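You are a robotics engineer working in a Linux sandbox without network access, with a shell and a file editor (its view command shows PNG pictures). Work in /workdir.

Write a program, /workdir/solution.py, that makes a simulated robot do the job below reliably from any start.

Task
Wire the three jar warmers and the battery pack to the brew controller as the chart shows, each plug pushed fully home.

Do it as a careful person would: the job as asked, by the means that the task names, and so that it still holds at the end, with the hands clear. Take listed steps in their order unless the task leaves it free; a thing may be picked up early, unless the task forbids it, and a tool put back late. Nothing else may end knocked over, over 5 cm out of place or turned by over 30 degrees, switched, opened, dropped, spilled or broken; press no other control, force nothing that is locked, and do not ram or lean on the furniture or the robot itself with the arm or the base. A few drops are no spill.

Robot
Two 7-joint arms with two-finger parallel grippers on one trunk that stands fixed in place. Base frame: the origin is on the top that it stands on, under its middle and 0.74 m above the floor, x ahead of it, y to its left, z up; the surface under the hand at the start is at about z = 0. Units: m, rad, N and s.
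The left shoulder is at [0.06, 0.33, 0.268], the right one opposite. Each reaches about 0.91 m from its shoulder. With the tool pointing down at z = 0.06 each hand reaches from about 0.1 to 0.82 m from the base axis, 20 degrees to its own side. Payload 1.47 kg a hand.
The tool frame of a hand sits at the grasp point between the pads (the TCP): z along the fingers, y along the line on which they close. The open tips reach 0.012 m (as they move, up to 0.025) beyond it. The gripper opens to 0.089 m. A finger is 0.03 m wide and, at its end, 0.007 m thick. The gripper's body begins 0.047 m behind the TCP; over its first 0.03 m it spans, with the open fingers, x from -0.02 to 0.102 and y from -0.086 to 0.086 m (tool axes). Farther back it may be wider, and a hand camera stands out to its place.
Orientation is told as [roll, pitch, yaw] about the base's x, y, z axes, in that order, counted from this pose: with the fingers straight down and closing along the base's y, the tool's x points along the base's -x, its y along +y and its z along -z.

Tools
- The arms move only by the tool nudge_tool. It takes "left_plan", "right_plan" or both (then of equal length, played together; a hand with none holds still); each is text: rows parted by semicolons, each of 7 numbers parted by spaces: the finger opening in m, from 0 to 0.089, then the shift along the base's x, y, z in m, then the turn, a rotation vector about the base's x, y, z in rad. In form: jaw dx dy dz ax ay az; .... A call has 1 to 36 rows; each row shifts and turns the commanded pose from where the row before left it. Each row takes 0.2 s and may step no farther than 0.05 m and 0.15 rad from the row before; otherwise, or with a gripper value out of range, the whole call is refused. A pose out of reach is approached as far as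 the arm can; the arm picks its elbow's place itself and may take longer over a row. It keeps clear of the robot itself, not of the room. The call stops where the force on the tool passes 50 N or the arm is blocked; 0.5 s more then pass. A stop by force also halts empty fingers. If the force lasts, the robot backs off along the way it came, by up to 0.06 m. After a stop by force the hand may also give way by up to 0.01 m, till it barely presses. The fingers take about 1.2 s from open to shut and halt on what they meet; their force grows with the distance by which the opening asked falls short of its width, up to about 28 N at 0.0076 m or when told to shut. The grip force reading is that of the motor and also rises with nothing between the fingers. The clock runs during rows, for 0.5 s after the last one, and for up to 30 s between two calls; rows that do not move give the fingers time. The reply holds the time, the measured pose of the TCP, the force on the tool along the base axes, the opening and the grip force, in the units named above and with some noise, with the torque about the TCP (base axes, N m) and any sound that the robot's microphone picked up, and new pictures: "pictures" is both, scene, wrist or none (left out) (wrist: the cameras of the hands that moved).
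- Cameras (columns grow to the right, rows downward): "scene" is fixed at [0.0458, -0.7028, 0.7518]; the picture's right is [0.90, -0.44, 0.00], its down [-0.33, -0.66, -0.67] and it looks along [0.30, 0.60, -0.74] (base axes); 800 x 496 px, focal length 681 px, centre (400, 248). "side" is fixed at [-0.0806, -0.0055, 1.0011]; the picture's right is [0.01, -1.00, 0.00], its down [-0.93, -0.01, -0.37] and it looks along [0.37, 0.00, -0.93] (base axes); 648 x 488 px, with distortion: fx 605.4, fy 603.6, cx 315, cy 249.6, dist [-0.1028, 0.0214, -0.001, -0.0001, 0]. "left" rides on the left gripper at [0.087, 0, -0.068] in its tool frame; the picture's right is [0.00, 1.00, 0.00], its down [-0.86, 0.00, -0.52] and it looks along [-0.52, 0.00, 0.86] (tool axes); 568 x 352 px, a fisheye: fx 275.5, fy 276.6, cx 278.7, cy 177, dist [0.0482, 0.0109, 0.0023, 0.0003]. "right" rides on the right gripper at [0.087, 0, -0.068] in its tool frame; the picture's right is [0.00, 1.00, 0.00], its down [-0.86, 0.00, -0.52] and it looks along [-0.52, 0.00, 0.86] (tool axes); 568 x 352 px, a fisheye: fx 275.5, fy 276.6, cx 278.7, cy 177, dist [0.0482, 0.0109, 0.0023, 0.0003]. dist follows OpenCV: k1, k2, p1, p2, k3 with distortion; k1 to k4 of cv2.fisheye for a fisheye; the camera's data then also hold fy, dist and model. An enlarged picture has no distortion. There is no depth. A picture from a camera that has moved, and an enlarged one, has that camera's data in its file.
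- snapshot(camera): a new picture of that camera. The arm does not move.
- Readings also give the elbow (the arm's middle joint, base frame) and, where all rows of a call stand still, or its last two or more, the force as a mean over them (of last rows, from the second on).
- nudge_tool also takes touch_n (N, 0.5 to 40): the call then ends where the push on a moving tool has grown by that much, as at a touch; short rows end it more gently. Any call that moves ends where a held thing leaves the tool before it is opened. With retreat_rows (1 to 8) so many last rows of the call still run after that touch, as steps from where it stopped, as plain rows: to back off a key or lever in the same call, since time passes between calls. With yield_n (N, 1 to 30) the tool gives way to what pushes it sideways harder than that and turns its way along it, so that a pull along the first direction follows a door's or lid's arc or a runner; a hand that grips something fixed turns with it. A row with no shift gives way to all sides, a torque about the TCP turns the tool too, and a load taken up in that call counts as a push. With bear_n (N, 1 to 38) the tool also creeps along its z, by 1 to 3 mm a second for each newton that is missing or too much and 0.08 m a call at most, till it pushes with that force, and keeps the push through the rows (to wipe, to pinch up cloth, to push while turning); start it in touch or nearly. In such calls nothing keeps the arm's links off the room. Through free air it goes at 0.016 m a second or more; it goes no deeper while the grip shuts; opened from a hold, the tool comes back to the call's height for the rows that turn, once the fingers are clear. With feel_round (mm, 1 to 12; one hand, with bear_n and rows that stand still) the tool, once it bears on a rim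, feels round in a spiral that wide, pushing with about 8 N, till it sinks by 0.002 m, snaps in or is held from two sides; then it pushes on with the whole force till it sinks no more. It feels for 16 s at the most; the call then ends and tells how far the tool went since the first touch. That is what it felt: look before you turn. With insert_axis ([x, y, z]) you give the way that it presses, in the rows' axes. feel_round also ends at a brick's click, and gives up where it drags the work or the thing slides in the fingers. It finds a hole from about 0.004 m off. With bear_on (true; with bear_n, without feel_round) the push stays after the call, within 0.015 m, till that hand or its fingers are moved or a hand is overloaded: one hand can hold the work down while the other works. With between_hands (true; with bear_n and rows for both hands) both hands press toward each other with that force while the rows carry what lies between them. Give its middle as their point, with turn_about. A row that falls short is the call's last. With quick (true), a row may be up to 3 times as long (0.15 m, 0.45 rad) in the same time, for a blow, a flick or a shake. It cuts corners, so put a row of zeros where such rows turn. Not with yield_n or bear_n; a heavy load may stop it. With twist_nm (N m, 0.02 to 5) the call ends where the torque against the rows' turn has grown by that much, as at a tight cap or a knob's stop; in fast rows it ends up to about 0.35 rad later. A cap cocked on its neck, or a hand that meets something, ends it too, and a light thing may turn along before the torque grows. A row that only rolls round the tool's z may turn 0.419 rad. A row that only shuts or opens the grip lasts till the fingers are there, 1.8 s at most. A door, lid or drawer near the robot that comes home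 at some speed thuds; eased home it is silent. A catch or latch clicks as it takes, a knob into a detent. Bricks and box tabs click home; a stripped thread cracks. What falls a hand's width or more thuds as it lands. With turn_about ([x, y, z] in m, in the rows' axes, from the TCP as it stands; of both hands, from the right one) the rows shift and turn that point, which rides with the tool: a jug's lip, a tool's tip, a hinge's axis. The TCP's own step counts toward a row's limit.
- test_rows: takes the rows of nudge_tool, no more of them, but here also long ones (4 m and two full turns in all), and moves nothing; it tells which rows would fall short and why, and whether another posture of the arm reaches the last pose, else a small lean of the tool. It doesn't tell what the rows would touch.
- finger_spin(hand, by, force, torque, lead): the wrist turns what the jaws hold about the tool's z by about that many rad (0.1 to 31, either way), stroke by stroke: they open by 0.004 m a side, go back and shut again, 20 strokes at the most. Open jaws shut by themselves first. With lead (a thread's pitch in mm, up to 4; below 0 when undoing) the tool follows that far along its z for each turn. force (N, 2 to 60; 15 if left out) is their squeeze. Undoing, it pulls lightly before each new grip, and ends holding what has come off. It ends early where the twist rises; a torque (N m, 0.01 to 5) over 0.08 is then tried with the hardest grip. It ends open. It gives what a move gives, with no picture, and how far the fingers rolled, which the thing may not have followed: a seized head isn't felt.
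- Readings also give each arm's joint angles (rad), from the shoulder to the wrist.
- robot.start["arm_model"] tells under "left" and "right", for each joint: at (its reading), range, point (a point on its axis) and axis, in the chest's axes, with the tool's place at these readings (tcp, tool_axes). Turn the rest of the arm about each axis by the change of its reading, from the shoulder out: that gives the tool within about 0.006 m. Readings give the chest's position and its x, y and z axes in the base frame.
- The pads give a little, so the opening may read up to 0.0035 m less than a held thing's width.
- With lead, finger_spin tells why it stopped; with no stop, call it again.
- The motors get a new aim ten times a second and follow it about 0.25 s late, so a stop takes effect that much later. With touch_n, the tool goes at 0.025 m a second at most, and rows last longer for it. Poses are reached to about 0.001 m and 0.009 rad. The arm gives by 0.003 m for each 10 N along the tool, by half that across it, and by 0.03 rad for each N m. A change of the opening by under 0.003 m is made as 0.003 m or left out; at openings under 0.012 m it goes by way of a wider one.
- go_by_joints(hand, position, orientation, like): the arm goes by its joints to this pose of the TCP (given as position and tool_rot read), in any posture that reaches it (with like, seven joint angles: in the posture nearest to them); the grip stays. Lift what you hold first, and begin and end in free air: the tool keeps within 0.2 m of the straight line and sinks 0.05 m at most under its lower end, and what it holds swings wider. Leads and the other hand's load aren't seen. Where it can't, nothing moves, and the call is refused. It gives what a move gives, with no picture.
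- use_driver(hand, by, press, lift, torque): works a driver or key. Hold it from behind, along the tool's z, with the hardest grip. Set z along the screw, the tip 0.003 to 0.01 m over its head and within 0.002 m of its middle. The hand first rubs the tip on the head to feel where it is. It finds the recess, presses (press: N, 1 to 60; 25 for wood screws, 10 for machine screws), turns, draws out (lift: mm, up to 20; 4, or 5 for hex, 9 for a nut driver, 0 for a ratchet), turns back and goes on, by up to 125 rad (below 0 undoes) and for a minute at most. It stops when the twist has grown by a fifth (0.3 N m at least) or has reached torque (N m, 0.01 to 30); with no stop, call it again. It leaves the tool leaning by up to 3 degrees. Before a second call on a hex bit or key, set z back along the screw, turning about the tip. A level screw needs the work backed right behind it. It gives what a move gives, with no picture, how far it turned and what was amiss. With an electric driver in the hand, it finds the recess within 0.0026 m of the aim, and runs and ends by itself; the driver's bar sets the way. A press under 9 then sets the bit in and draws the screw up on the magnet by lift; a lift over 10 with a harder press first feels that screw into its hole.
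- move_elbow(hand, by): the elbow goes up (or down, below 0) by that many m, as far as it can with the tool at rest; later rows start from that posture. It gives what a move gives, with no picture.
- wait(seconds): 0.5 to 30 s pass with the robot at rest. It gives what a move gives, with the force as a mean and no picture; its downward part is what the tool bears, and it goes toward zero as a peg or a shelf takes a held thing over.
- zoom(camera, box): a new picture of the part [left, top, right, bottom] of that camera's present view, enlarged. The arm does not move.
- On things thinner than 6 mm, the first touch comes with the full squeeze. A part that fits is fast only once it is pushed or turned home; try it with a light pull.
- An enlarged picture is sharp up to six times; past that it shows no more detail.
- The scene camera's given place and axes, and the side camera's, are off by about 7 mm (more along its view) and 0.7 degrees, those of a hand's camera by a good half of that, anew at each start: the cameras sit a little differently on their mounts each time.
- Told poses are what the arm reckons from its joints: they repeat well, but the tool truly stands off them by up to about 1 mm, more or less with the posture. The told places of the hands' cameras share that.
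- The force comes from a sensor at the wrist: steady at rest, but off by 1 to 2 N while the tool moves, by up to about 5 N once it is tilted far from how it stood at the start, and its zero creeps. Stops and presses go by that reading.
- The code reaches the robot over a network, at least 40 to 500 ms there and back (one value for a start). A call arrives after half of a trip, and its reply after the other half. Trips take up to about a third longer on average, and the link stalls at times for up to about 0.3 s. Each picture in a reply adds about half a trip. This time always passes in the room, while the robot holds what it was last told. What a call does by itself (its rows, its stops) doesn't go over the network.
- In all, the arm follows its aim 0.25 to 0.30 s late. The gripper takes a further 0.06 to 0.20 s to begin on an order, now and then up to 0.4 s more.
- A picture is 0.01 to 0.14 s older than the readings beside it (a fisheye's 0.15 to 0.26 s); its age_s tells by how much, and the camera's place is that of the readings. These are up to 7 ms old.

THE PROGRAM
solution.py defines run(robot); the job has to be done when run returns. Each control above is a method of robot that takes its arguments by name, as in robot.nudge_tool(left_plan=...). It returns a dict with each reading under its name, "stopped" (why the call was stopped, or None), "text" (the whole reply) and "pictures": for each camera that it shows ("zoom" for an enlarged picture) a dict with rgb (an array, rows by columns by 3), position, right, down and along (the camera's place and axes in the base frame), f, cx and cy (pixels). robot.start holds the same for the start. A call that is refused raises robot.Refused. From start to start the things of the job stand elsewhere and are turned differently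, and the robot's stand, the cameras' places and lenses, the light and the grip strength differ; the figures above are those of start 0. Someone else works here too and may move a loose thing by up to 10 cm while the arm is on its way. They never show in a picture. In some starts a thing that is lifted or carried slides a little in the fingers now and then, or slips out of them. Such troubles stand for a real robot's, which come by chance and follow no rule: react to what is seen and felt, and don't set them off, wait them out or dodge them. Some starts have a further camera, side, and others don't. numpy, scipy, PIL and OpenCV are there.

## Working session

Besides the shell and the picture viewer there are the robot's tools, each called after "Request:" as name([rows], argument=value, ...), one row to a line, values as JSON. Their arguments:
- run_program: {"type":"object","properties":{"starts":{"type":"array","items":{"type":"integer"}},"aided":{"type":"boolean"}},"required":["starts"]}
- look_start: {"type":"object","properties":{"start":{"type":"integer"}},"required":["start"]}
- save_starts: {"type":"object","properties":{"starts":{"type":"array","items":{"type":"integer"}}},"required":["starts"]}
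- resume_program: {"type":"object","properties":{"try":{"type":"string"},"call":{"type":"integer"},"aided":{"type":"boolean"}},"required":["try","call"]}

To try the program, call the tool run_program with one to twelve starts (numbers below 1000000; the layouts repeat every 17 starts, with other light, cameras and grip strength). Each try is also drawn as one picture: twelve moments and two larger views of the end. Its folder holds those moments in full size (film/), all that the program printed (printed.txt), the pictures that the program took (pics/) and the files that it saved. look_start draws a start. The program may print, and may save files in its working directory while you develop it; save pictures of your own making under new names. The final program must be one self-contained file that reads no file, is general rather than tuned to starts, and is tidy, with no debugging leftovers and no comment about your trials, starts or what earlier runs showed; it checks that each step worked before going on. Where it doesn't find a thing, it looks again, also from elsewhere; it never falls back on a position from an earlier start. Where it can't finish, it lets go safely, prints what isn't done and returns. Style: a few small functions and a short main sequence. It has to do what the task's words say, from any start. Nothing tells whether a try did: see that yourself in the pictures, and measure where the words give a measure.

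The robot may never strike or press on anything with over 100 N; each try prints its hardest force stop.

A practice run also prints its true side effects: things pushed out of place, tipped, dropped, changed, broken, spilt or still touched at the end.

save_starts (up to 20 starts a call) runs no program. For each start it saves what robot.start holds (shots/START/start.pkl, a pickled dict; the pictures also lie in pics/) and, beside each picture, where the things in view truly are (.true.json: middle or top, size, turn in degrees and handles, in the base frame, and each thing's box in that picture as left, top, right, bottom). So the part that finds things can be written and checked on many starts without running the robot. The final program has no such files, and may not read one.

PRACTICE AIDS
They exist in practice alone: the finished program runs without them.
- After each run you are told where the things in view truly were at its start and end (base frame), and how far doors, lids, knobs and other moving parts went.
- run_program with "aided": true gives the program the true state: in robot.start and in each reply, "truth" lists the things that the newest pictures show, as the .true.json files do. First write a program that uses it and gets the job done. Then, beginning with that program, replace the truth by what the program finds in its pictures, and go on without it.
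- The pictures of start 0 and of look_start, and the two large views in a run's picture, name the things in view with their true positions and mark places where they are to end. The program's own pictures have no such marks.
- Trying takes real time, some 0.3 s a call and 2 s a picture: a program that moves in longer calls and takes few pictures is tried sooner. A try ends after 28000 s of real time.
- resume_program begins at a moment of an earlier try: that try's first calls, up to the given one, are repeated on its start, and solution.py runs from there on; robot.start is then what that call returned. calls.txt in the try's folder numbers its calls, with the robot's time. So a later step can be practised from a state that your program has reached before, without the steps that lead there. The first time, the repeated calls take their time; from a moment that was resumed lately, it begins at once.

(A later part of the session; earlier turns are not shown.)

```bash
cd /workdir && cat src/a_core.py src/b_calib.py src/c_devices.py
```

```text
"""Wire the jar warmers and the battery pack to the brew controller as the chart shows."""
import functools
from dataclasses import dataclass

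import cv2
import numpy as np
from scipy.ndimage import binary_fill_holes, map_coordinates, median_filter
from scipy.optimize import least_squares
from scipy.spatial.distance import cdist
from scipy.spatial.transform import Rotation

UP = np.array([0.0, 0.0, 1.0])
TOOL_DOWN = np.diag([-1.0, 1.0, -1.0])
SHOULDER = np.array([0.06, 0.33, 0.268])
CAMERA_IN_TOOL = np.array([0.087, 0.0, -0.068])
CAMERA_PITCH = 0.545          # angle between the fingers and the hand camera's axis
OPEN = 0.089
ELBOW_UP = [0.1, -0.7, 0, 2.3, 0, 1.55, -1.45]        # the usual posture, with the wrist free to turn either way
WRIST_OVER = [0.3, 0.1, 0.6, 2.75, -2.7, -0.2, 1.6]   # the posture for reaching down close to the shoulder


class Trouble(Exception):
    """A step did not work."""


class Stuck(Exception):
    """The job cannot be finished."""


def unit(v):
    return v / np.linalg.norm(v, axis=-1, keepdims=True)


def turn(vector):
    return Rotation.from_rotvec(vector).as_matrix()


def heading(angle):
    return np.array([np.cos(angle), np.sin(angle), 0.0])


def wrap(angle):
    return (angle + np.pi) % (2 * np.pi) - np.pi


def attitude(angles):
    """Tool axes for [roll, pitch, yaw]."""
    return Rotation.from_euler("xyz", angles).as_matrix() @ TOOL_DOWN


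# ---------------------------------------------------------------- cameras

class View:
    """A picture with its camera model, corrected by the camera's mount (turn, shift) and colour gain."""

    def __init__(self, picture, mount=np.zeros(6), gain=np.ones(3)):
        self.picture = picture
        self.rgb = np.float32(picture["rgb"] * gain)
        told = np.column_stack([picture["right"], picture["down"], picture["along"]])
        told = Rotation.from_matrix(told).as_matrix()
        self.axes = told @ turn(mount[:3])
        self.origin = np.asarray(picture["position"]) + told @ mount[3:]
        self.focal = np.array([picture["f"], picture.get("fy", picture["f"])])
        self.centre = np.array([picture["cx"], picture["cy"]]) - 0.5
        self.fisheye = picture["dist"] if picture.get("model") == "fisheye" else None

    def _stretch(self, angle):
        return 1 + sum(k * angle ** (2 * i + 2) for i, k in enumerate(self.fisheye))

    def pixels(self, points):
        local = (np.asarray(points) - self.origin) @ self.axes
        if self.fisheye is None:
            flat = local[..., :2] / np.maximum(local[..., 2:], 1e-4)
        else:
            radius = np.linalg.norm(local[..., :2], axis=-1, keepdims=True) + 1e-12
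            angle = np.arctan2(radius, local[..., 2:])
            flat = local[..., :2] / radius * angle * self._stretch(angle)
        return flat * self.focal + self.centre

    def rays(self, pixels):
        flat = (np.asarray(pixels, float) - self.centre) / self.focal
        depth = np.ones_like(flat[..., :1])
        if self.fisheye is not None:
            radius = angle = np.linalg.norm(flat, axis=-1, keepdims=True) + 1e-12
            for _ in range(8):
                angle = radius / self._stretch(angle)
            flat, depth = flat / radius * np.sin(angle), np.cos(angle)
        return unit(np.concatenate([flat, depth], -1)) @ self.axes.T

    def sample(self, points):
        """The colours at which a grid of points appears; black outside the picture."""
        at = np.clip(self.pixels(points), -9, 9999).astype(np.float32)
        return cv2.remap(self.rgb, at[..., 0], at[..., 1], cv2.INTER_LINEAR)


# ---------------------------------------------------------------- arms

class Hand:
    """One arm, with its last readings and the plug that it holds (in the tool frame)."""

    def __init__(self, robot, name):
        self.robot, self.name = robot, name
        self.side = 1 if name == "left" else -1
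        self.mount, self.gain = np.zeros(6), np.ones(3)
        self.lens = View(robot.start["pictures"][name])
        self.angles, self.held, self.other = np.zeros(3), None, None
        self.read(robot.start)
        self.jaw = min(self.width, OPEN)

    def read(self, reply):
        self.position = np.array(reply[self.name + "_position"])
        self.angles = self.angles + wrap(np.array(reply[self.name + "_tool_rot"]) - self.angles)
        self.width = reply[self.name + "_gripper_width"]
        self.load = np.array([reply[self.name + "_contact_force"], reply[self.name + "_wrist_torque"]])

    def go(self, position=None, angles=None, jaw=None, **options):
        return move([(self, position, angles, jaw)], **options)

    def fits(self, held):
        return abs(self.width - BODY[held.colour][held.quarters()]) < 0.003

    def grip(self, held):
        """Shut the fingers on a plug that is to sit in them as `held`."""
        self.go(jaw=0)
        if not self.fits(held):
            raise Trouble(f"the {self.name} hand missed a {held.colour} plug")
        self.held = held

    def release(self, gap):
        self.held = None
        self.go(jaw=min(self.width + gap, OPEN))

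    def can_reach(self, *poses):
        """Whether the arm can go through these poses from where it is."""
        rows, path = [], [(self.position, self.angles), *poses]
        for start, end in zip(path, path[1:]):
            rows += rows_between(start, end, self.jaw, 4 + int(abs(end[1] - start[1]).max() * 2), eased=False)
        return "short" not in self.robot.test_rows(**{self.name + "_plan": "; ".join(rows)})["text"]

    def unfold(self, position, angles, like):
        """Go to a pose by the joints, in the posture nearest to `like`."""
        reply = self.robot.go_by_joints(hand=self.name, position=position.tolist(), orientation=angles.tolist(), like=like)
        self.angles = angles
        self.read(reply)

    def rest(self):
        self.unfold(*waiting(self), ELBOW_UP)

    def look(self, point=None, field=0.62):
        """An enlarged picture round a point, field rad to each side."""
        axes = attitude(self.angles)
        right, down, along = (axes @ turn([0, -CAMERA_PITCH, 0]) @ turn(UP * np.pi / 2)).T
        lens = View(self.lens.picture | dict(position=self.position + axes @ CAMERA_IN_TOOL, right=right, down=down,
                                             along=along), self.mount)
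        height, width = lens.rgb.shape[:2]
        half = min(field * lens.focal[0], height / 2)
        x, y = np.clip(lens.centre if point is None else lens.pixels(point), half, [width - half, height - half])
        box = [int(x - half), int(y - half), int(x + half), int(y + half)]
        return View(self.robot.zoom(camera=self.name, box=box)["pictures"]["zoom"], self.mount, self.gain)


def waiting(hand):
    return np.array([0.33, 0.4 * hand.side, 0.36]), UP * hand.side * np.pi / 2


def pose_for(held, plug):
    """The tool pose at which a plug that sits in the tool as `held` stands as `plug`."""
    axes = plug.axes @ held.axes.T
    return plug.front - axes @ held.front, Rotation.from_matrix(axes @ TOOL_DOWN).as_euler("xyz")


def wrist(hand, pose):
    """Where the wrist is for a pose, from the shoulder, mirrored to the left side."""
    return (pose[0] - 0.25 * attitude(pose[1])[:, 2]) * [1, hand.side, 1] - SHOULDER


def rows_between(start, end, jaw, count, eased=True):
    """Rows from one pose to another, easing in and out so that a hanging plug stays still."""
    share = np.linspace(0, 1, count + 1)
    if eased and count > 3:
        share = share - np.sin(2 * np.pi * share) / (2 * np.pi)
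    places, angles = (a + np.outer(share, b - a) for a, b in zip(start, end))
    turns = Rotation.from_euler("xyz", angles)
    rows = np.hstack([np.diff(places, axis=0), (turns[1:] * turns[:-1].inv()).as_rotvec()])
    return [" ".join(f"{v:.5f}" for v in (jaw, *row)) for row in rows]


def move(goals, seconds=0.0, **options):
    """Take hands together to their goals (hand, position, angles, jaw); None keeps a value."""
    goals = [(hand, hand.position if p is None else np.array(p, float),
              hand.angles if a is None else np.array(a, float), hand.jaw if j is None else j)
             for hand, p, a, j in goals]
    hands = goals[0][0], goals[0][0].other
    need = max(max(np.linalg.norm(p - hand.position) / 0.024, abs(a - hand.angles).sum() / 0.07)
               for hand, p, a, _ in goals)
    count = int(np.ceil(max(need, seconds / 0.2, 1)))
    plans = {hand.name + "_plan": rows_between((hand.position, hand.angles), (p, a), j, count, eased=not options)
             for hand, p, a, j in goals}
    for first in range(0, count, 36):
        reply = hands[0].robot.nudge_tool(
            **{key: "; ".join(rows[first:first + 36]) for key, rows in plans.items()}, **options)
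        if reply["stopped"]:
            break
    for hand, _, a, j in goals:
        hand.angles, hand.jaw = (hand.angles + a) / 2, j
    for hand in hands:
        hand.read(reply)
    for hand in hands:
        if hand.held and not hand.fits(hand.held):
            hand.held = None
            raise Trouble(f"a plug slipped out of the {hand.name} hand")
    for hand, p, a, _ in goals:
        if not options and max(np.linalg.norm(hand.position - p), 0.1 * abs(hand.angles - a).max()) > 0.01:
            raise Trouble(f"the {hand.name} hand fell short of its goal ({reply['stopped']})")
    return reply


def camera_over(eye, target, yaw):
    """The tool pose that puts the hand camera at eye, tipped toward target in the plane of that yaw."""
    sight = np.asarray(target, float) - eye
    angles = np.array([0, CAMERA_PITCH - np.arctan2(sight @ heading(yaw), -sight[2]), yaw])
    return eye - attitude(angles) @ CAMERA_IN_TOOL, angles


# ---------------------------------------------------------------- maps and calibration

class Patch:
    """A level rectangle of the room as a picture: up is the direction `facing`, as a reader sees it."""

    def __init__(self, middle, facing, depth, width, step):
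        self.step, self.shape = step, (int(depth / step), int(width / step))
        self.right, self.down = heading(facing - np.pi / 2) * step, -heading(facing) * step
        self.corner = middle - (self.right * (self.shape[1] - 1) + self.down * (self.shape[0] - 1)) / 2
        self.points = self.place(np.dstack(np.meshgrid(np.arange(self.shape[1]), np.arange(self.shape[0]))))

    def place(self, pixels):
        pixels = np.asarray(pixels, float)
        return self.corner + pixels[..., :1] * self.right + pixels[..., 1:] * self.down


def unhidden(view, points):
    """Which points are inside the picture and clear of the open fingers."""
    at = view.pixels(points)
    inside = ((at > 2) & (at < np.array(view.rgb.shape[1::-1]) - 3)).all(-1)
    across, down = np.moveaxis((at - view.centre) / view.focal, -1, 0)
    return inside & ((down < 0.15) | (np.abs(across) < 0.3))


def grey(rgb):
    return rgb.astype(np.float32).mean(-1)


def blur(image, sigma):
    return cv2.GaussianBlur(image.astype(np.float32), (0, 0), sigma)


def coloured(rgb, colour):
    """How much each pixel is of a lead's colour or of the table's: above 0 where it is."""
    red, green, blue = np.moveaxis(blur(rgb, 0.7) + 8, -1, 0)
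    cool, ruddy = (blue - red) / (blue + red), (red - green) / (red + green)
    tests = dict(red=(ruddy - (green - blue) / (green + blue) - 0.125,), blue=(cool - 0.08,),
                 white=(cool + 0.135, 0.12 - cool, 0.3 * np.log(blue / 115)),
                 wood=(-0.15 - cool, 0.25 - ruddy, 0.3 * np.log(red / 50)))
    return np.min(tests[colour], 0)


def balance(views):
    """The gain that gives the table top its usual colour in a camera's views."""
    points = Patch(np.array([0.2, 0, 0]), 0, 0.4, 0.9, 0.01).points
    return np.array(PAINT["wood"]) / np.median(np.vstack([view.sample(points)[unhidden(view, points)] for view in views]), 0)


def meet(origins, rays, weights=None):
    """The point nearest to rays (..., view, 3) and each ray's miss, as an angle."""
    across = np.eye(3) - rays[..., :, None] * rays[..., None, :]
    if weights is not None:
        across = across * weights[..., None, None]
    point = np.linalg.solve(across.sum(-3) + 1e-9 * np.eye(3), (across @ origins[..., None]).sum(-3))[..., 0]
    return point, (across @ unit(point[..., None, :] - origins)[..., None])[..., 0]


def peak(scores):
    """The highest score and its place (column, row), to a fraction of a pixel."""
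    row, column = np.array(np.unravel_index(scores[1:-1, 1:-1].argmax(), np.array(scores.shape) - 2)) + 1
    lines = scores[row, column - 1:column + 2], scores[row - 1:row + 2, column]
    shift = [np.clip((a - c) / min(2 * (a - 2 * b + c), -1e-9), -0.5, 0.5) for a, b, c in lines]
    return scores[row, column], np.array([column, row]) + shift


def track_corners(views, half=9, reach=18):
    """Pixels (corner, view, 2) of corners followed through the views, NaN where not found."""
    patch = Patch(np.array([0.29, -0.04, 0.025]), 0, 0.42, 0.8, 0.0008)
    maps = [blur(np.sqrt(grey(view.sample(patch.points))), 0.8) for view in views]
    tracks, wide = [], half + reach
    for source, origin in zip(maps, views):
        mask = cv2.erode(unhidden(origin, patch.points).astype(np.uint8), np.ones((2 * wide + 1,) * 2), borderValue=0)
        for x, y in cv2.goodFeaturesToTrack(source, 70, 0.03, 12, mask=mask, blockSize=9)[:, 0].astype(int):
            mark = source[y - half:y + half + 1, x - half:x + half + 1]
            found = np.full((len(views), 2), np.nan)
            for k, view in enumerate(views):
                area = maps[k][y - wide:y + wide + 1, x - wide:x + wide + 1]
                score, at = peak(cv2.matchTemplate(area, mark, cv2.TM_CCOEFF_NORMED))
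                point = patch.place(at + [x - reach, y - reach])
                if score > 0.88 and unhidden(view, point):
                    found[k] = view.pixels(point)
            if np.isfinite(found[:, 0]).sum() >= 3:
                tracks.append(found)
    return np.array(tracks)


def fit_mounts(views, owners):
    """How each hand's camera sits off its told place, from things seen in many views."""
    tracks = track_corners(views)
    seen = np.isfinite(tracks[..., 0]).astype(float)
    local = np.stack([view.rays(np.nan_to_num(tracks[:, k])) @ view.axes for k, view in enumerate(views)], 1)
    axes, origins = np.array([view.axes for view in views]), np.array([view.origin for view in views])

    def misses(mounts):
        each = mounts.reshape(-1, 6)[owners]
        rays = np.einsum("vij,nvj->nvi", axes @ turn(each[:, :3]), local)
        return meet(origins + np.einsum("vij,vj->vi", axes, each[:, 3:]), rays, seen)[1]

    mounts = np.zeros(12)
    for tolerance in (0.006, 0.003, 0.002):
        mounts = least_squares(lambda m: np.append(misses(m)[seen > 0], m * 0.05), mounts,
                               loss="cauchy", f_scale=tolerance / 3, x_scale=0.005).x
        for _ in range(3):
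            miss = np.linalg.norm(misses(mounts), axis=2)
            seen[(miss > tolerance) & (miss == miss.max(1, keepdims=True))] = 0
        seen[seen.sum(1) < 3] = 0
    if min(seen[:, owners == k].sum() for k in (0, 1)) < 100:
        raise Trouble("too few marks were seen to calibrate the hand cameras")
    return mounts.reshape(-1, 6)


# ---------------------------------------------------------------- devices

PAINT = dict(wood=(150, 120, 86), case=(55, 62, 58), red=(190, 75, 65), blue=(85, 115, 190),
             white=(190, 190, 180), text=(125, 130, 125))
RINGS = dict(red=(7.3, 7.3), blue=(5.3, 5.3), white=(14.0, 6.5))


@dataclass
class Face:
    """A device's top in mm, x to the right and y to the back: boxes (paint, x, y, width, depth), sockets."""
    height: float
    boxes: tuple
    sockets: dict


CONTROLLER = Face(0.032, (("case", 21, 21.6, 246, 58), ("red", -51, 0, 94, 12), ("blue", 51, 0, 94, 12),
                          ("white", 123, 0, 37.5, 12)),
                  {("red", 1): (-83, 35.2), ("red", 2): (-51, 35.2), ("red", 3): (-19, 35.2),
                   ("blue", 1): (19, 35.2), ("blue", 2): (51, 35.2), ("blue", 3): (83, 35.2),
                   ("white", 0): (123, 35.2)})
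WARMER = Face(0.028, (("case", 0, 7.5, 88, 54), ("red", -22, 0, 38, 9.5), ("blue", 22, 0, 38, 9.5),
                      ("text", 0, -12.7, 56, 11.5)), {("red", 0): (-22, 16.7), ("blue", 0): (22, 16.7)})
BATTERY = Face(0.034, (("case", 30, 16.5, 106, 52), ("white", 0, 0, 41, 13), ("text", 50, 27, 58, 6)),
               {("white", 0): (0, 23.8)})


@dataclass
class Device:
    face: Face
    origin: np.ndarray
    facing: float
    sockets: dict = None

    def spot(self, right, back):
        return self.origin + (heading(self.facing - np.pi / 2) * right + heading(self.facing) * back) / 1000

    def outside(self, points, box):
        """How far points lie outside one of the face's boxes, in mm."""
        offset = (points - self.spot(*box[1:3])) * 1000
        return np.maximum(abs(offset @ heading(self.facing - np.pi / 2)) - box[3] / 2,
                          abs(offset @ heading(self.facing)) - box[4] / 2)


def composite(views, points):
    """One map from many views: at each point a colour of middling brightness, so that glare drops out."""
    maps = np.array([view.sample(points) for view in views], np.float32)
    bright = np.where([unhidden(view, points) for view in views], maps.sum(-1), np.inf)
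    rank = (np.isfinite(bright).sum(0) * 0.4).astype(int)
    choice = np.take_along_axis(np.argsort(bright, 0), rank[None], 0)
    return np.take_along_axis(maps, choice[..., None], 0)[0]


def tints(rgb):
    """Colour apart from brightness, which counts for little."""
    red, green, blue = np.moveaxis(rgb.astype(np.float32) + 10, -1, 0)
    total = red + green + blue
    return np.dstack([(red - blue) / total, (red - green) / total, 0.07 * np.log(total)])


def likeness(image, face, facing, step):
    """For each pixel of a map, how well the face fits with the middle of its case there."""
    device, case = Device(face, np.zeros(3), facing), face.boxes[0]
    points = Patch(device.spot(*case[1:3]), 0, case[4] / 1000 + 0.02, case[3] / 1000 + 0.016, step).points
    model = np.full(points.shape, PAINT["wood"], np.float32)
    for box in face.boxes:
        model[device.outside(points, box) < 0] = PAINT[box[0]]
    rows, columns = np.array(model.shape[:2]) // 2
    padded = cv2.copyMakeBorder(image, rows, rows, columns, columns, cv2.BORDER_REPLICATE)
    return cv2.matchTemplate(tints(padded), tints(model), cv2.TM_CCOEFF_NORMED)[:image.shape[0], :image.shape[1]]


def locate_socket(views, guess, facing, colour):
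    """The middle of a socket: its light ring is sought in each view and the lines of sight meet."""
    half = np.array(RINGS[colour]) / 2
    model = Patch(np.zeros(3), 0, (half[1] + 2.5) / 500, (half[0] + 2.5) / 500, 0.00025)
    across, back = abs(model.points[..., 1]) * 1000, abs(model.points[..., 0]) * 1000
    off = np.maximum(across - half[0], back - half[1]) if colour == "white" else np.hypot(across, back) - half[0]
    ring = (np.exp(-(off / 0.7) ** 2) - 0.25 * (off < 0)).astype(np.float32)
    patch = Patch(guess, facing, model.shape[0] * model.step + 0.017, model.shape[1] * model.step + 0.017, model.step)
    sights = []
    for view in views:
        score, at = peak(cv2.matchTemplate(grey(view.sample(patch.points)), ring, cv2.TM_CCOEFF_NORMED))
        if score > 0.55 and unhidden(view, guess):
            sights.append((view.origin, unit(patch.place(at + (np.array(ring.shape[::-1]) - 1) / 2) - view.origin)))
    while len(sights) >= 3:
        point, miss = meet(*map(np.array, zip(*sights)))
        miss = np.linalg.norm(miss, axis=1)
        if miss.max() < 0.003 and abs(point[2] - guess[2]) < 0.006:
            return point
        del sights[miss.argmax()]
    raise Trouble(f"a {colour} socket was not seen clearly")


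def find_devices(views):
    """The controller, the battery pack and the three warmers, with their sockets."""
    patch = Patch(np.array([0.33, -0.05, 0.031]), 0, 0.42, 0.86, 0.0015)
    image, free = composite(views, patch.points), np.ones(patch.shape, bool)
    facings, devices = np.radians(np.arange(-12, 13, 1.5)), []
    for face, count in ((CONTROLLER, 1), (BATTERY, 1), (WARMER, 3)):
        scores = np.array([likeness(image, face, facing, patch.step) for facing in facings])
        for _ in range(count):
            k, row, column = np.unravel_index((scores * free).argmax(), scores.shape)
            device = Device(face, np.append(patch.points[row, column, :2], face.height), facings[k])
            device.origin = device.spot(*-np.array(face.boxes[0][1:3]))
            free &= device.outside(patch.points, face.boxes[0]) > 35
            device.sockets = {key: locate_socket(views, device.spot(*at), device.facing, key[0])
                              for key, at in face.sockets.items()}
            device.origin += np.mean([device.sockets[key] - device.spot(*at) for key, at in face.sockets.items()], 0)
            devices.append(device)
    return devices
```

```bash
cd /workdir && cat src/d_chart.py src/e_plugs.py src/f_survey.py src/g_room.py
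```

```text
# ---------------------------------------------------------------- chart

def words(ink, gap):
    """The words of a line of print (ink from 0 to 1), left to right, each cut to its outline."""
    columns = np.flatnonzero(ink.max(0) > 0.5)
    found = []
    for run in np.split(columns, np.flatnonzero(np.diff(columns) > gap) + 1) if len(columns) else ():
        word = ink[:, run[0]:run[-1] + 1]
        rows = np.flatnonzero(word.max(1) > 0.5)
        found.append(word[rows[0]:rows[-1] + 1])
    return found


def resemblance(word, views, device, right, back, height):
    """How well a word matches what is printed, height mm tall, at a spot on a device."""
    rows = 24
    columns = rows * word.shape[1] / word.shape[0]
    step = height / 1000 / rows
    points = Patch(device.spot(right, back), device.facing, (rows + 16) * step, (1.15 * columns + 24) * step, step).points
    models = [blur(np.pad(cv2.resize(word, (int(columns * stretch), rows)), ((0, 0), (4, 4))), 0.8)
              for stretch in np.arange(0.85, 1.16, 0.03)]
    maps = [blur(grey(view.sample(points)), 0.8) for view in views]
    return max(cv2.matchTemplate(image, model, cv2.TM_CCOEFF_NORMED).max() for image in maps for model in models)


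def chart_rows(rgb, colour):
    """For each lead of a colour drawn on the chart: the name to its left and the number to its right."""
    _, labels, stats, _ = cv2.connectedComponentsWithStats((coloured(rgb, colour) > 0).astype(np.uint8))
    rows = []
    for k in np.flatnonzero(stats[1:, cv2.CC_STAT_WIDTH] > 50) + 1:
        y, x = np.nonzero(labels == k)
        slope, length = np.polyfit(x, y, 1)[0], np.ptp(x)
        level = y - slope * (x - x.mean())
        if not (4 < length / np.ptp(level) < 11 and np.mean(abs(x - x.mean()) > 0.31 * length) > 0.5):
            continue
        along, down = np.meshgrid(np.arange(-2.4, 1.8, 0.004) * length, np.arange(-0.08, 0.08, 0.004) * length)
        line = cv2.remap(grey(rgb), np.float32(x.mean() + along), np.float32(level.mean() + slope * along + down), 2)
        ink = np.clip(1.4 * (1 - line / np.percentile(line, 80)), 0, 1)
        left, right = words(ink[:, along[0] < -0.55 * length], 9), words(ink[:, along[0] > 0.55 * length], 9)
        if min(len(left), len(right)) >= 2:
            rows.append((left[-2], right[1]))
    return rows


def pair_off(words_read, views, spots):
    """For each word the index of the spot where it is printed, if all fit clearly."""
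    table = np.array([[resemblance(word, views, *spot) for spot in spots] for word in words_read])
    if len(table) != len(spots) or len(set(table.argmax(1))) < len(spots) or table.max(1).min() < 0.75:
        raise Trouble("the chart could not be read")
    return table.argmax(1)


def read_chart(view, views, controller, warmers):
    """The wires that the chart asks for: (colour, warmer, number of the controller's socket)."""
    names = [(warmer, 0, -12.5, 11.5) for warmer in warmers]
    wires = []
    for colour in ("red", "blue"):
        digits = [(controller, CONTROLLER.sockets[colour, n][0], 14.5, 13) for n in (1, 2, 3)]
        rows = chart_rows(np.ascontiguousarray(view.rgb[::-1, ::-1]), colour)
        wires += [(colour, warmers[k], n + 1) for k, n in zip(pair_off([row[0] for row in rows], views, names),
                                                             pair_off([row[1] for row in rows], views, digits))]
    return wires


# ---------------------------------------------------------------- plugs

BODY = dict(red=(0.013, 0.013, 0.028), blue=(0.013, 0.013, 0.028), white=(0.018, 0.011, 0.027))
BLADE = (0.012, 0.0045, 0.009)
ROUNDING = 0.0025
ON_TABLE = np.array([0.01, 0.0003, 0.01, 0.01, 0.3, 0.01])
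PIN = dict(red=0.009, blue=0.014, white=0.009)
EDGES = np.array([np.roll([a, b, t], k + 1) for k in range(3) for a in (-1, 1) for b in (-1, 1)
                  for t in np.linspace(-0.99, 0.99, 9 if k == 2 else 4)])


@dataclass
class Plug:
    """A plug: the middle of its body's front, and its axes (across, through, toward the tip) as columns."""
    colour: str
    front: np.ndarray
    axes: np.ndarray

    def along(self, distance):
        return self.front + self.axes[:, 2] * distance

    def moved(self, change):
        """Shifted and turned about its middle, in its own axes."""
        axes = self.axes @ turn(change[3:])
        return Plug(self.colour, self.along(-0.014) + self.axes @ change[:3] + axes[:, 2] * 0.014, axes)

    def quarters(self):
        """For a plug in a tool's frame: 0 if the fingers are on its sides, 1 if on its faces."""
        return int(abs(self.axes[1, 1]) > 0.7)

    def carried(self, position, axes):
        """From a tool's frame into the base frame."""
        return Plug(self.colour, position + axes @ self.front, axes @ self.axes)

    def outline(self, view, with_blade):
        """Pixels of points that lie a little inside the plug's outline, how far inside, and which of them count."""
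        found = []
        for size, middle, inset in ((BODY[self.colour], -0.5, ROUNDING), (BLADE, 0.5, 0.001))[:1 + with_blade]:
            local = EDGES * (np.array(size) / 2 - inset) + UP * size[2] * middle
            sight = (view.origin - self.front) @ self.axes - local
            rim = ((sight * EDGES > 0) & (abs(EDGES) == 1)).sum(1) == 1
            aside = abs((local * unit(np.cross(sight, UP))).sum(1))
            if size is BLADE:
                rim &= EDGES[:, 2] > 0.7
            else:
                rim &= (EDGES[:, 2] > -1) | (aside > 0.0035)
                rim &= (EDGES[:, 2] < 1) | (aside > (0.006 if self.colour == "white" else 0.0025))
            found.append((view.pixels(self.front + local @ self.axes.T), np.where(rim, inset, np.nan)))
        return [np.concatenate(part) for part in zip(*found)]


def disc(size):
    return cv2.getStructuringElement(cv2.MORPH_ELLIPSE, (size, size))


def edge_distance(view, shape):
    """For each pixel, how far it lies outside the parts where shape is above 0, as an angle."""
    mask = np.uint8(cv2.resize(shape, None, fx=2, fy=2) > 0)
    outside, inside = (cv2.distanceTransform(m, cv2.DIST_L2, 5) for m in (1 - mask, mask))
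    return cv2.resize(outside - inside + mask - 0.5, shape.shape[::-1], interpolation=cv2.INTER_AREA) / 2 / view.focal[0]


def fit_plug(views, shapes, guess, doubt, rolls=(0,)):
    """The plug pose whose outline fits the shapes in the views, and the share of the outline that does.

    doubt tells how far the guess may be off along and about each of its axes."""
    fields = [edge_distance(view, shape) * np.linalg.norm(guess.front - view.origin) for view, shape in zip(views, shapes)]

    def misses(change):
        found = []
        for view, field in zip(views, fields):
            at, inset = guess.moved(change).outline(view, guess.colour == "white" and len(views) > 1)
            found.append(map_coordinates(field, at.T[::-1], float, order=1, mode="nearest") + inset)
        return np.concatenate(found)

    def residuals(change, scale):
        miss = np.nan_to_num(misses(change)) / scale
        return np.append(np.sign(miss) * np.sqrt(np.log1p(miss ** 2)), change / doubt)

    fits = []
    for roll in rolls:
        change = np.array([0, 0, 0, 0, 0, roll], float)
        for scale in (0.003, 0.0012, 0.0005):
            result = least_squares(residuals, change, x_scale=[0.001] * 3 + [0.06] * 3, args=(scale,), max_nfev=25)
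            change = result.x
        fits.append((result.cost, tuple(change)))
    change = np.array(min(fits)[1])
    miss = misses(change)
    return guess.moved(change), np.mean(abs(miss[np.isfinite(miss)]) < 0.0009)


def lying_plugs(view, colour, devices):
    """The plugs of a colour that lie on the table, each with whether its lead lies uncovered."""
    patch = Patch(np.array([0.33, view.origin[1], 0.007]), 0, 0.72, 0.7, 0.001)
    rgb, seen = view.sample(patch.points), unhidden(view, patch.points)
    for device in devices:
        lifted = patch.points + (view.origin - patch.points) * (device.origin[2] - 0.007) / (view.origin[2] - 0.007)
        seen &= device.outside(lifted, device.face.boxes[0]) > 2
    mask, wood = np.uint8((coloured(rgb, colour) > 0) & seen), coloured(rgb, "wood") > 0
    leads = cv2.connectedComponents(mask)[1]
    count, blobs = cv2.connectedComponents(cv2.morphologyEx(mask, cv2.MORPH_OPEN, disc(9)))
    found = []
    for k in range(1, count):
        blob = np.uint8(blobs == k)
        middle, size, angle = cv2.minAreaRect(cv2.findNonZero(blob))
        around = cv2.dilate(blob, disc(19)) > cv2.dilate(blob, disc(5))
        if not (9 < min(size) < 28 and 21 < max(size) < 55 and wood[around].mean() > 0.45):
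            continue
        middle, way = patch.place(middle), heading(-np.radians(angle) - np.pi / 2 * (size[0] > size[1]))
        lead = leads[blob > 0][0]
        offsets = patch.points[leads == lead] - middle
        cable = offsets[(np.linalg.norm(offsets, axis=1) < 0.05) & (abs(offsets @ np.cross(UP, way)) < 0.012)] @ way
        cable = cable[abs(cable) > 0.022]
        way *= -np.sign(cable.sum() or 1)
        front = middle * [1, 1, 0] + way * 0.013 + UP * BODY[colour][1] / 2
        guess = Plug(colour, front, np.column_stack([np.cross(UP, way), UP, way]))
        plug, fit = fit_plug([view], [coloured(view.rgb, colour)], guess, ON_TABLE)
        if fit > 0.6 and len(cable) > 10:
            found.append((plug, lead))
    return [(plug, sum(other == lead for _, other in found) == 2) for plug, lead in found]


# ---------------------------------------------------------------- survey

# Camera place, point looked at and yaw for the left hand; the right hand's are their mirror images.
SURVEY = (((0.44, 0.15, 0.40), (0.28, 0.15, 0), np.pi), ((0.31, 0.17, 0.36), (0.31, 0.0, 0), np.pi / 2),
          ((0.33, 0.12, 0.45), (0.33, 0.16, 0), np.pi / 2), ((0.27, 0.15, 0.27), (0.27, 0.08, 0), np.pi / 2),
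          ((0.13, 0.14, 0.37), (0.32, 0.14, 0), 0), ((0.15, 0.14, 0.22), (0.31, 0.14, 0), 0))


def look_from(hands, middle, places):
    """Both hands' views from places on either side of a line y = middle."""
    views = []
    for eye, target, yaw in places:
        move([(hand, *camera_over(*np.array([eye, target]) * [1, hand.side, 1] + [0, middle, 0], yaw * hand.side), OPEN)
              for hand in hands])
        views += [hand.look() for hand in hands]
    return views


def survey(hands, middle):
    """Look at the table from all sides and calibrate the hand cameras."""
    views = [View(view.picture) for view in look_from(hands, middle, SURVEY)]
    owners = np.arange(len(views)) % 2
    for k, (hand, mount) in enumerate(zip(hands, fit_mounts(views, owners))):
        hand.mount, hand.gain = mount, balance(views[k::2])
    return [View(view.picture, hands[k].mount, hands[k].gain) for view, k in zip(views, owners)]


def study_chart(hands, views, controller, warmers):
    """Read the chart behind the warmers, from other places if need be."""
    hand, middle = hands[0], np.mean([warmer.origin for warmer in warmers], 0)
    hands[1].rest()
    for back, aside in ((0.09, 0), (0.12, -0.07), (0.12, 0.07), (0.16, 0), (0.05, 0)):
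        hand.go(*camera_over(middle + [-back, aside, 0.3], middle + [0.24, aside, 0.15], 0))
        try:
            return read_chart(hand.look(), views, controller, warmers)
        except Trouble as trouble:
            print(trouble)
    raise Trouble("the chart could not be read")


# ---------------------------------------------------------------- room for the hand

TIP = np.array([0.015, 0, 0.025])     # a corner of the nearly shut fingers in the tool frame
LEAN = 0.73                           # between the fingers and a plug that is held for plugging in
HULL = np.array([(x, y * side, z, radius) for side in (1, -1) for x, y, z, radius in (     # balls that cover the hand
    (-11.5, 11, 21, 3.5), (11.5, 11, 21, 3.5), (-8, 14.5, 9, 7), (8, 14.5, 9, 7), (-8, 14.5, -3, 7), (8, 14.5, -3, 7),
    (0, 20, -22, 15), (0, 46, -40, 14), (4, 27, -75, 30), (0, 15, -120, 40), (0, 0, -180, 45), (0, 0, -250, 55),
    (89, 0, -80, 21), (62, 0, -102, 12), (-40, 0, -100, 20))]) / 1000
ROBOT_POSTS = [(0, 0, 0.055, 0.11), (0.055, 0, 0.035, 0.11), (-0.03, 0, 0.04, 0.5),
               *((x, y * side, 0.078, 0.4) for side in (1, -1) for x, y in ((0.06, 0.33), (0.025, 0.29)))]


def post(point, radius, top):
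    return (*point[:2], radius, top)


def plug_post(socket):
    return post(socket, 0.008, socket[2] + 0.045)


def fixed_posts(warmers):
    """Upright posts (x, y, radius, top) that cover the robot's feet, the jars and the chart leaning behind them."""
    posts = list(ROBOT_POSTS)
    for warmer in warmers:
        posts.append(post(warmer.spot(0, 72), 0.031, 0.105))
        posts += [post(warmer.spot(right, 172 + 0.45 * top), 0.02, top / 1000 + 0.015)
                  for right in range(-100, 101, 20) for top in range(0, 271, 30)]
    return posts


def case_posts(devices):
    """Posts that cover the devices' cases, with a margin for open fingers."""
    return [post(device.spot(x + right, y + back), 0.006, device.face.height)
            for device in devices for _, x, y, width, depth in device.face.boxes[:1]
            for right in np.linspace(-width, width, 25) / 2 for back in np.linspace(-depth, depth, 7) / 2]


def hull(pose):
    return pose[0] + HULL[:, :3] @ attitude(pose[1]).T


def clearance(pose, posts):
    """How near the hand comes to the posts."""
    balls, posts = hull(pose), np.array(posts)
    beside = np.linalg.norm(balls[:, None, :2] - posts[:, :2], axis=2) - posts[:, 2]
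    return (np.hypot(np.maximum(beside, 0), np.maximum(balls[:, 2:] - posts[:, 3], 0)) - HULL[:, 3:]).min()


def withdraw(room, hand):
    """Go to the waiting place by way of the point that leaves most room to the posts and the other hand.

    Where there is room, the fingers first point straight down, so that a cord can slip off them."""
    if not hand.other.held:
        hand.go(hand.position + UP * 0.02, hand.angles * UP, seconds=2)
    others, start, end = hull((hand.other.position, hand.other.angles)), (hand.position, hand.angles), waiting(hand)

    def merit(via):
        poses = [[a + (b - a) * share for a, b in zip(*leg)] for leg in ((start, via), (via, end))
                 for share in np.linspace(0.2, 1, 7)]
        gaps = [min(clearance(pose, room.posts) * 2, (cdist(hull(pose), others) - HULL[:, 3] - HULL[:, 3:]).min())
                for pose in poses]
        return min(*gaps, 0.07) - 0.02 * np.linalg.norm(via[0] - start[0]) - max(np.linalg.norm(wrist(hand, via)) - 0.62, 0)

    vias = [(hand.position + [x, y * hand.side, max(z - hand.position[2], 0)], hand.angles)
            for x in (-0.06, -0.02, 0.03) for y in (-0.04, 0, 0.05, 0.1, 0.16) for z in (0.26, 0.34)]
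    reply = hand.go(*max(vias, key=merit), seconds=3)
    hand.go(*end)
    return reply


def grip(colour, lean, front, quarters=0):
    """A plug in the tool frame, its tip leaning toward the camera and the fingers on its sides or faces."""
    return Plug(colour, front, turn([0, lean, 0]) @ turn(UP * (quarters - 1) * np.pi / 2))


def plugging_grip(colour, quarters=0):
    """The grip that leaves the front of a plug standing out past the fingertips."""
    return grip(colour, LEAN, TIP * [0.33, 1, 1] + turn([0, LEAN, 0]) @ UP * 0.0106, quarters)


def upright(held, socket, yaw):
    """The tool pose at which a held plug stands home in a socket."""
    angles = np.array([0, -np.arctan2(*held.axes[::2, 2]), yaw])
    return socket - attitude(angles) @ held.front, angles


# ---------------------------------------------------------------- the order of work

@dataclass(eq=False)
class Wire:
    name: str
    colour: str
    sockets: tuple
    facing: float

    def covers(self, socket):
        """Whether the cord is likely to hang over a socket in the row of the warmers."""
        places = (np.array(self.sockets) - socket) @ heading(self.facing + np.pi / 2)
        return self.colour != "white" and places.min() < 0.02 and places.max() > -0.02


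@dataclass
class Step:
    """How one plug goes in: where, by which hand, at which yaw, and whether the fingers are on its faces."""
    socket: np.ndarray
    hand: Hand
    yaw: float
    quarters: int


def planner(hands, wires, posts):
    """A function that ranks the ways to go on after some wires are done: (cost of all the rest, wire, steps)."""

    @functools.cache
    def options(wire, end, hand):
        """For each swing of the hand: its cost to the arm, and the room to fixed things and to each socket's plug."""
        swings = np.radians(np.arange(0, 271, 90) if wire.colour == "white" else np.arange(-40, 91, 5))
        poses = [upright(plugging_grip(wire.colour), wire.sockets[end], wire.facing + hand.side * s) for s in swings]
        wrists = np.array([wrist(hand, pose) for pose in poses])
        free = swings - np.arctan2(wrists[:, 1], wrists[:, 0])
        stretch = np.linalg.norm(wrists, axis=1)
        costs = (abs(swings) / 2 + 2 * np.maximum(1.1 - free, 0) + 20 * np.maximum(0.65 - free, 0)
                 + 50 * np.maximum(free - 6.1, 0) + 300 * np.maximum(abs(stretch - 0.435) - 0.195, 0))
        rooms = {(other, k): np.array([clearance(pose, [plug_post(socket)]) for pose in poses])
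                 for other in wires for k, socket in enumerate(other.sockets)}
        return swings, costs, np.array([clearance(pose, posts) for pose in poses]), rooms

    def best_step(wire, end, hand, plugged, first):
        swings, costs, room, rooms = options(wire, end, hand)
        room = np.min([room] + [rooms[key] for key in plugged], 0)
        costs = costs + 1000 * np.maximum(0.002 - room, 0) + 30 * np.maximum(0.015 - room, 0)
        costs += 99 * ((0.45 < swings) & (swings < 4.5) if first else swings > 4.5)
        swing = swings[costs.argmin()]
        quarters = round(swing / (np.pi / 2)) % 2 if wire.colour == "white" else 0
        return costs.min(), Step(wire.sockets[end], hand, wire.facing + hand.side * swing, quarters)

    @functools.cache
    def ranking(done):
        plugged, ranked = [(wire, end) for wire in done for end in (0, 1)], []
        for wire in (wire for wire in wires if wire not in done):
            rest = ranking(done | {wire})
            later = rest[0][0] + 3 * (wire.colour == "white") if rest else 0
            later += sum(other.covers(wire.sockets[0]) for other in done) ** 1.5
            for end in (0, 1):
                for first, second in (hands, hands[::-1]):
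                    costs, steps = zip(best_step(wire, end, first, plugged, True),
                                       best_step(wire, 1 - end, second, plugged + [(wire, end)], False))
                    ranked.append((sum(costs) + later + 1.5 * end, wire, steps))
        return sorted(ranked, key=lambda option: option[0])

    return ranking
```

```bash
cd /workdir && cat src/h_pick.py src/i_hang.py
```

```text
# ---------------------------------------------------------------- picking a lead up

def pick_pose(hand, plug, tilt):
    """The pose for gripping a lying plug with the hand tilted back over its cord, and the plug in that grip."""
    held = grip(plug.colour, np.pi / 2 - tilt, np.zeros(3))
    held.front = TIP * UP + held.axes @ [0, plug.front[2] - 0.0015 - TIP[0] * abs(np.sin(tilt)), 0.015 * (1 - tilt)]
    position, angles = pose_for(held, plug)
    stop = np.arctan2(*wrist(hand, (position, angles))[1::-1])
    angles[2] = hand.side * (stop + (hand.side * angles[2] - stop) % (2 * np.pi))
    return (position, angles), held


def finger_room(view, plug):
    """The share of bare table where the fingers come down beside a lying plug."""
    half = BODY[plug.colour][0] / 2
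    across, back = np.meshgrid(np.outer([1, -1], np.linspace(0.005, 0.018, 12) + half), np.linspace(-0.036, 0, 24))
    points = plug.front + across[..., None] * plug.axes[:, 0] + back[..., None] * plug.axes[:, 2]
    return np.mean(coloured(view.sample(points), "wood") > 0)


def pick_options(room, hand, colour):
    """The ways for a hand to take a lead that it sees: (merit, hand, plug, tilt). Ways tried before count less."""
    view, posts, options = hand.look(), room.posts + case_posts(room.devices), []
    for plug, uncovered in lying_plugs(view, colour, room.devices):
        for tilt in (0.75, 0.6, 0.45, 0.26, 0.05, -0.15, -0.35):
            pose, _ = pick_pose(hand, plug, tilt)
            gap, stretch = clearance(pose, posts), np.linalg.norm(wrist(hand, pose))
            tried = sum(1 + (tilt == other) for front, other in room.tried if np.linalg.norm(front - plug.front) < 0.015)
            if gap > 0.002 and stretch < 0.64:
                merit = uncovered + 3 * finger_room(view, plug) + min(gap, 0.03) * 30 + min(tilt, 2.25 - 4 * tilt) - 0.7 * tried
                options.append((merit - 25 * max(0.27 - stretch, 0) - abs(stretch - 0.4), hand, plug, tilt))
    return options


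def find_lead(room, colour):
    """The best way to take a lead of a colour: (hand, plug, tilt). The table is searched from several places."""
    for x, y, z in ((0.31, 0.28, 0.45), (0.2, 0.2, 0.4), (0.45, 0.3, 0.4)):
        eyes = [np.array([x, room.middle + y * hand.side, z]) for hand in room.hands]
        move([(hand, *camera_over(eye, eye * [1, 1, 0], hand.side * np.pi / 2), OPEN) for hand, eye in zip(room.hands, eyes)])
        options = [option for hand in room.hands for option in pick_options(room, hand, colour)]
        if options:
            return max(options, key=lambda option: option[0])[1:]
    raise Trouble(f"no {colour} lead was found within reach")


def pick(room, colour):
    """Take a lead by one plug, after a close look, and lift it clear of the table."""
    hand, plug, tilt = find_lead(room, colour)
    room.tried.append((plug.front, tilt))
    hand.other.go(*waiting(hand.other))
    position, angles = pick_pose(hand, plug, tilt)[0]
    above = position + UP * 0.15, np.array([0, max(tilt, 0), angles[2]])
    cramped = not hand.can_reach(above, (position + UP * 0.07, angles), (position, angles))
    if cramped:
        hand.unfold(above[0] + UP * 0.05, above[1], WRIST_OVER)
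    hand.go(*above)
    again = [p for p, _ in lying_plugs(hand.look(plug.front), colour, room.devices)
             if np.linalg.norm(p.front - plug.front) < 0.008]
    if not again:
        raise Trouble("the lead has moved")
    (position, angles), held = pick_pose(hand, again[0], tilt)
    print('PICK', hand.name, colour, position, angles, np.linalg.norm(wrist(hand, (position, angles))).round(3), clearance((position, angles), room.posts).round(3), cramped, (again[0].front-plug.front)*1000)
    angles = hand.angles + wrap(angles - hand.angles)
    hand.go(position + UP * 0.07, angles, BODY[colour][0] + 0.013)
    hand.go(position + UP * 0.016, angles, seconds=1)
    if hand.go(position, angles, seconds=1, touch_n=8)["stopped"]:
        raise Trouble("the fingers met something on the way down")
    hand.grip(held)
    hand.go(position + UP * 0.08, seconds=1.5)
    hand.go([max(position[0], 0.24), position[1], 0.5 - 0.08 * cramped], seconds=4.2)
    if cramped:
        lay_down(room, hand)
        raise Trouble("a lead lay close to the shoulder and was moved out")
    return hand


def lay_down(room, hand):
    """Lay the lead that hangs from a hand on the table at that hand's side."""
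    spot, angles = room.devices[0].spot(20 - 270 * hand.side, 150) * [1, 1, 0], np.array([0, 0.3, hand.side * np.pi / 2])
    hand.go(spot + [0, 0.08 * hand.side, 0.4], angles, seconds=4.2)
    hand.go(spot + [0, 0.08 * hand.side, 0.25], seconds=2)
    hand.go(spot + UP * 0.06, seconds=3)
    hand.go(spot + UP * 0.035, seconds=1, touch_n=6)
    let_go(hand)
    hand.go(spot + UP * 0.28)
    hand.rest()


# ---------------------------------------------------------------- changing the grip

HANG = np.array([0.33, 0, 0.23])      # where a free plug is to hang
LIFT = 0.07                           # takes a hanging plug out of the way, to see what is behind it


def changed(view, before):
    """Above 0 where a view shows something that was not there before; light and shade count for little."""
    pixels = np.dstack(np.meshgrid(*map(np.arange, view.rgb.shape[1::-1]))).astype(np.float32)
    new, old = (np.log(blur(rgb, 0.8) + 20) for rgb in (view.rgb, before.sample(view.origin + view.rays(pixels) * 0.35)))
    fine_new, fine_old = (grey(image) - blur(grey(image), 4) for image in (new, old))
    shift = peak(cv2.matchTemplate(fine_old[95:-95, 95:-95], fine_new[100:-100, 100:-100], cv2.TM_CCOEFF_NORMED))[1] - 5
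    old = cv2.remap(old, pixels + np.float32(shift), None, cv2.INTER_CUBIC)
    old += cv2.resize(median_filter((new - old)[4::8, 4::8], (3, 25, 1)), new.shape[1::-1])
    allowed = 0.08 + 0.7 * np.linalg.norm(np.gradient(old, axis=(0, 1)), axis=0)
    votes = np.clip(2 * (abs(new - old) / allowed).max(-1) - 2, -1, 1)
    votes = cv2.morphologyEx(cv2.GaussianBlur(votes, (0, 0), 1.2, sigmaY=2.5), cv2.MORPH_CLOSE, np.ones((15, 5)))
    return np.where(binary_fill_holes(votes > 0), abs(votes), votes)


def hanging_plug(views, shapes, colour, near):
    """The lowest plug that hangs near a point, with the share of its outline that fits."""
    span = np.arange(-0.07, 0.071, 0.002)
    points = near + np.stack(np.meshgrid(span, span, span), -1).reshape(-1, 3)
    score = -0.03 * points[:, 2]
    for view, shape in zip(views, shapes):
        distance = edge_distance(view, shape)
        for rise in (-0.007, 0.007):
            depth = -map_coordinates(distance, view.pixels(points + UP * rise).T[::-1], order=1)
            depth *= np.linalg.norm(points - view.origin, axis=1)
            score += (np.minimum(depth, 0.005) - np.maximum(depth - 0.011, 0)) / 2
    guess = Plug(colour, points[score > score.max() - 0.0003].mean(0) - UP * 0.014, TOOL_DOWN @ turn(UP * np.pi / 2))
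    return fit_plug(views, shapes, guess, np.array([0.01, 0.01, 0.01, 0.3, 0.3, 10]),
                    (0, 0.5, 1) if colour != "white" else np.arange(8) * np.pi / 8)


def holding(hand, point, turned=False):
    """The pose from which the lead's other plug hangs at a point; turned gives that plug most of a quarter turn."""
    angles = np.array([0, 0.52, hand.side * 2.85] if turned else [0, 1.05, hand.side * np.pi / 2])
    plug = hand.held.carried(np.zeros(3), attitude(angles))
    half_bend = np.arccos(plug.axes[2, 2]) / 2
    sag = 0.058 * (heading(angles[2]) * np.sin(half_bend) - UP * np.cos(half_bend)) - UP * 0.279
    return point - plug.along(-0.037) - sag, angles


def sight_plug(catcher, holder, turned):
    """The plug that hangs below the holder, from two places; what is behind it is seen first."""
    near = HANG + UP * 0.014
    poses = [camera_over(near - heading(yaw) * 0.18 + UP * 0.125, near, yaw)
             for yaw in (-0.6 * catcher.side, 0.2 * catcher.side)]
    holder.go(*holding(holder, HANG + UP * LIFT, turned), seconds=4.2)
    backs, views = [], []
    for pose in poses:
        catcher.go(*pose, OPEN)
        backs.append(catcher.look(near, 0.42))
    holder.go(*holding(holder, HANG, turned), seconds=2)
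    holder.go(seconds=5)
    for pose in poses[::-1]:
        catcher.go(*pose)
        views.append(catcher.look(near, 0.42))
    plug, fit = hanging_plug(views, list(map(changed, views, backs[::-1])), holder.held.colour, near)
    note_catch(catcher, plug, fit)
    if fit < 0.5:
        raise Trouble("the hanging plug was not seen clearly")
    return plug


def catch(catcher, quarters):
    """Grip the plug that hangs from the other hand, on its sides (quarters 0) or faces (1), ready for plugging in."""
    holder, colour = catcher.other, catcher.other.held.colour
    grips = [plugging_grip(colour, q) for q in range(4) if colour != "white" or q % 2 == quarters]
    likely = colour == "white" and not quarters and not ready(holder)
    for turned in (likely, not likely):
        plug = sight_plug(catcher, holder, turned)
        held = min(grips, key=lambda option: abs(pose_for(option, plug)[1][2] - 0.35 * catcher.side))
        position, angles = pose_for(held, plug)
        print('ANGLES', angles)
        if abs(angles[2] - 0.4 * catcher.side) < 1:
            catcher.go(position - heading(angles[2]) * 0.04, angles, 0.045)
            catcher.go(position, angles, seconds=1.2)
            catcher.grip(held)
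            note_grip(catcher, 'caught')
            return
    raise Trouble("the hanging plug is turned away")


def on_circle(hand, rise, yaw):
    """The pose in which a hand holds its end of the taut cord on an upright circle: rise 0 at its foot, pi at its top."""
    stages = [0, np.pi / 2, np.pi]
    angles = np.array([0, np.interp(rise, stages, [-LEAN, 0.2, 1.05]), np.interp(rise, stages, [yaw, yaw, hand.side * np.pi / 2])])
    end = HANG + UP * 0.205 + 0.108 * np.array([0, hand.side * np.sin(rise), -np.cos(rise)])
    return end - hand.held.carried(np.zeros(3), attitude(angles)).along(-0.077), angles


def change_places(rising, yaw):
    """With a plug in each hand, bring the lower hand on top; the other comes down to a yaw."""
    sinking, old_yaw = rising.other, rising.angles[2] * (abs(rising.angles[2]) > 2)
    for rise in np.linspace(0, np.pi, 5):
        goals = [(rising, *on_circle(rising, rise, old_yaw), None), (sinking, *on_circle(sinking, np.pi - rise, yaw), None)]
        if move(goals, touch_n=12)["stopped"]:
            raise Trouble("the cord has caught on a hand")


def let_go(hand):
    """Open the fingers and draw them back: by a little among the devices, wide in free air."""
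    if hand.position[2] < 0.15:
        hand.release(0.006)
        hand.go(hand.position + UP * 0.05, seconds=1.2)
    else:
        hand.release(0.037)
        hand.go(hand.position - attitude(hand.angles)[:, 2] * 0.06, seconds=1.5)
```

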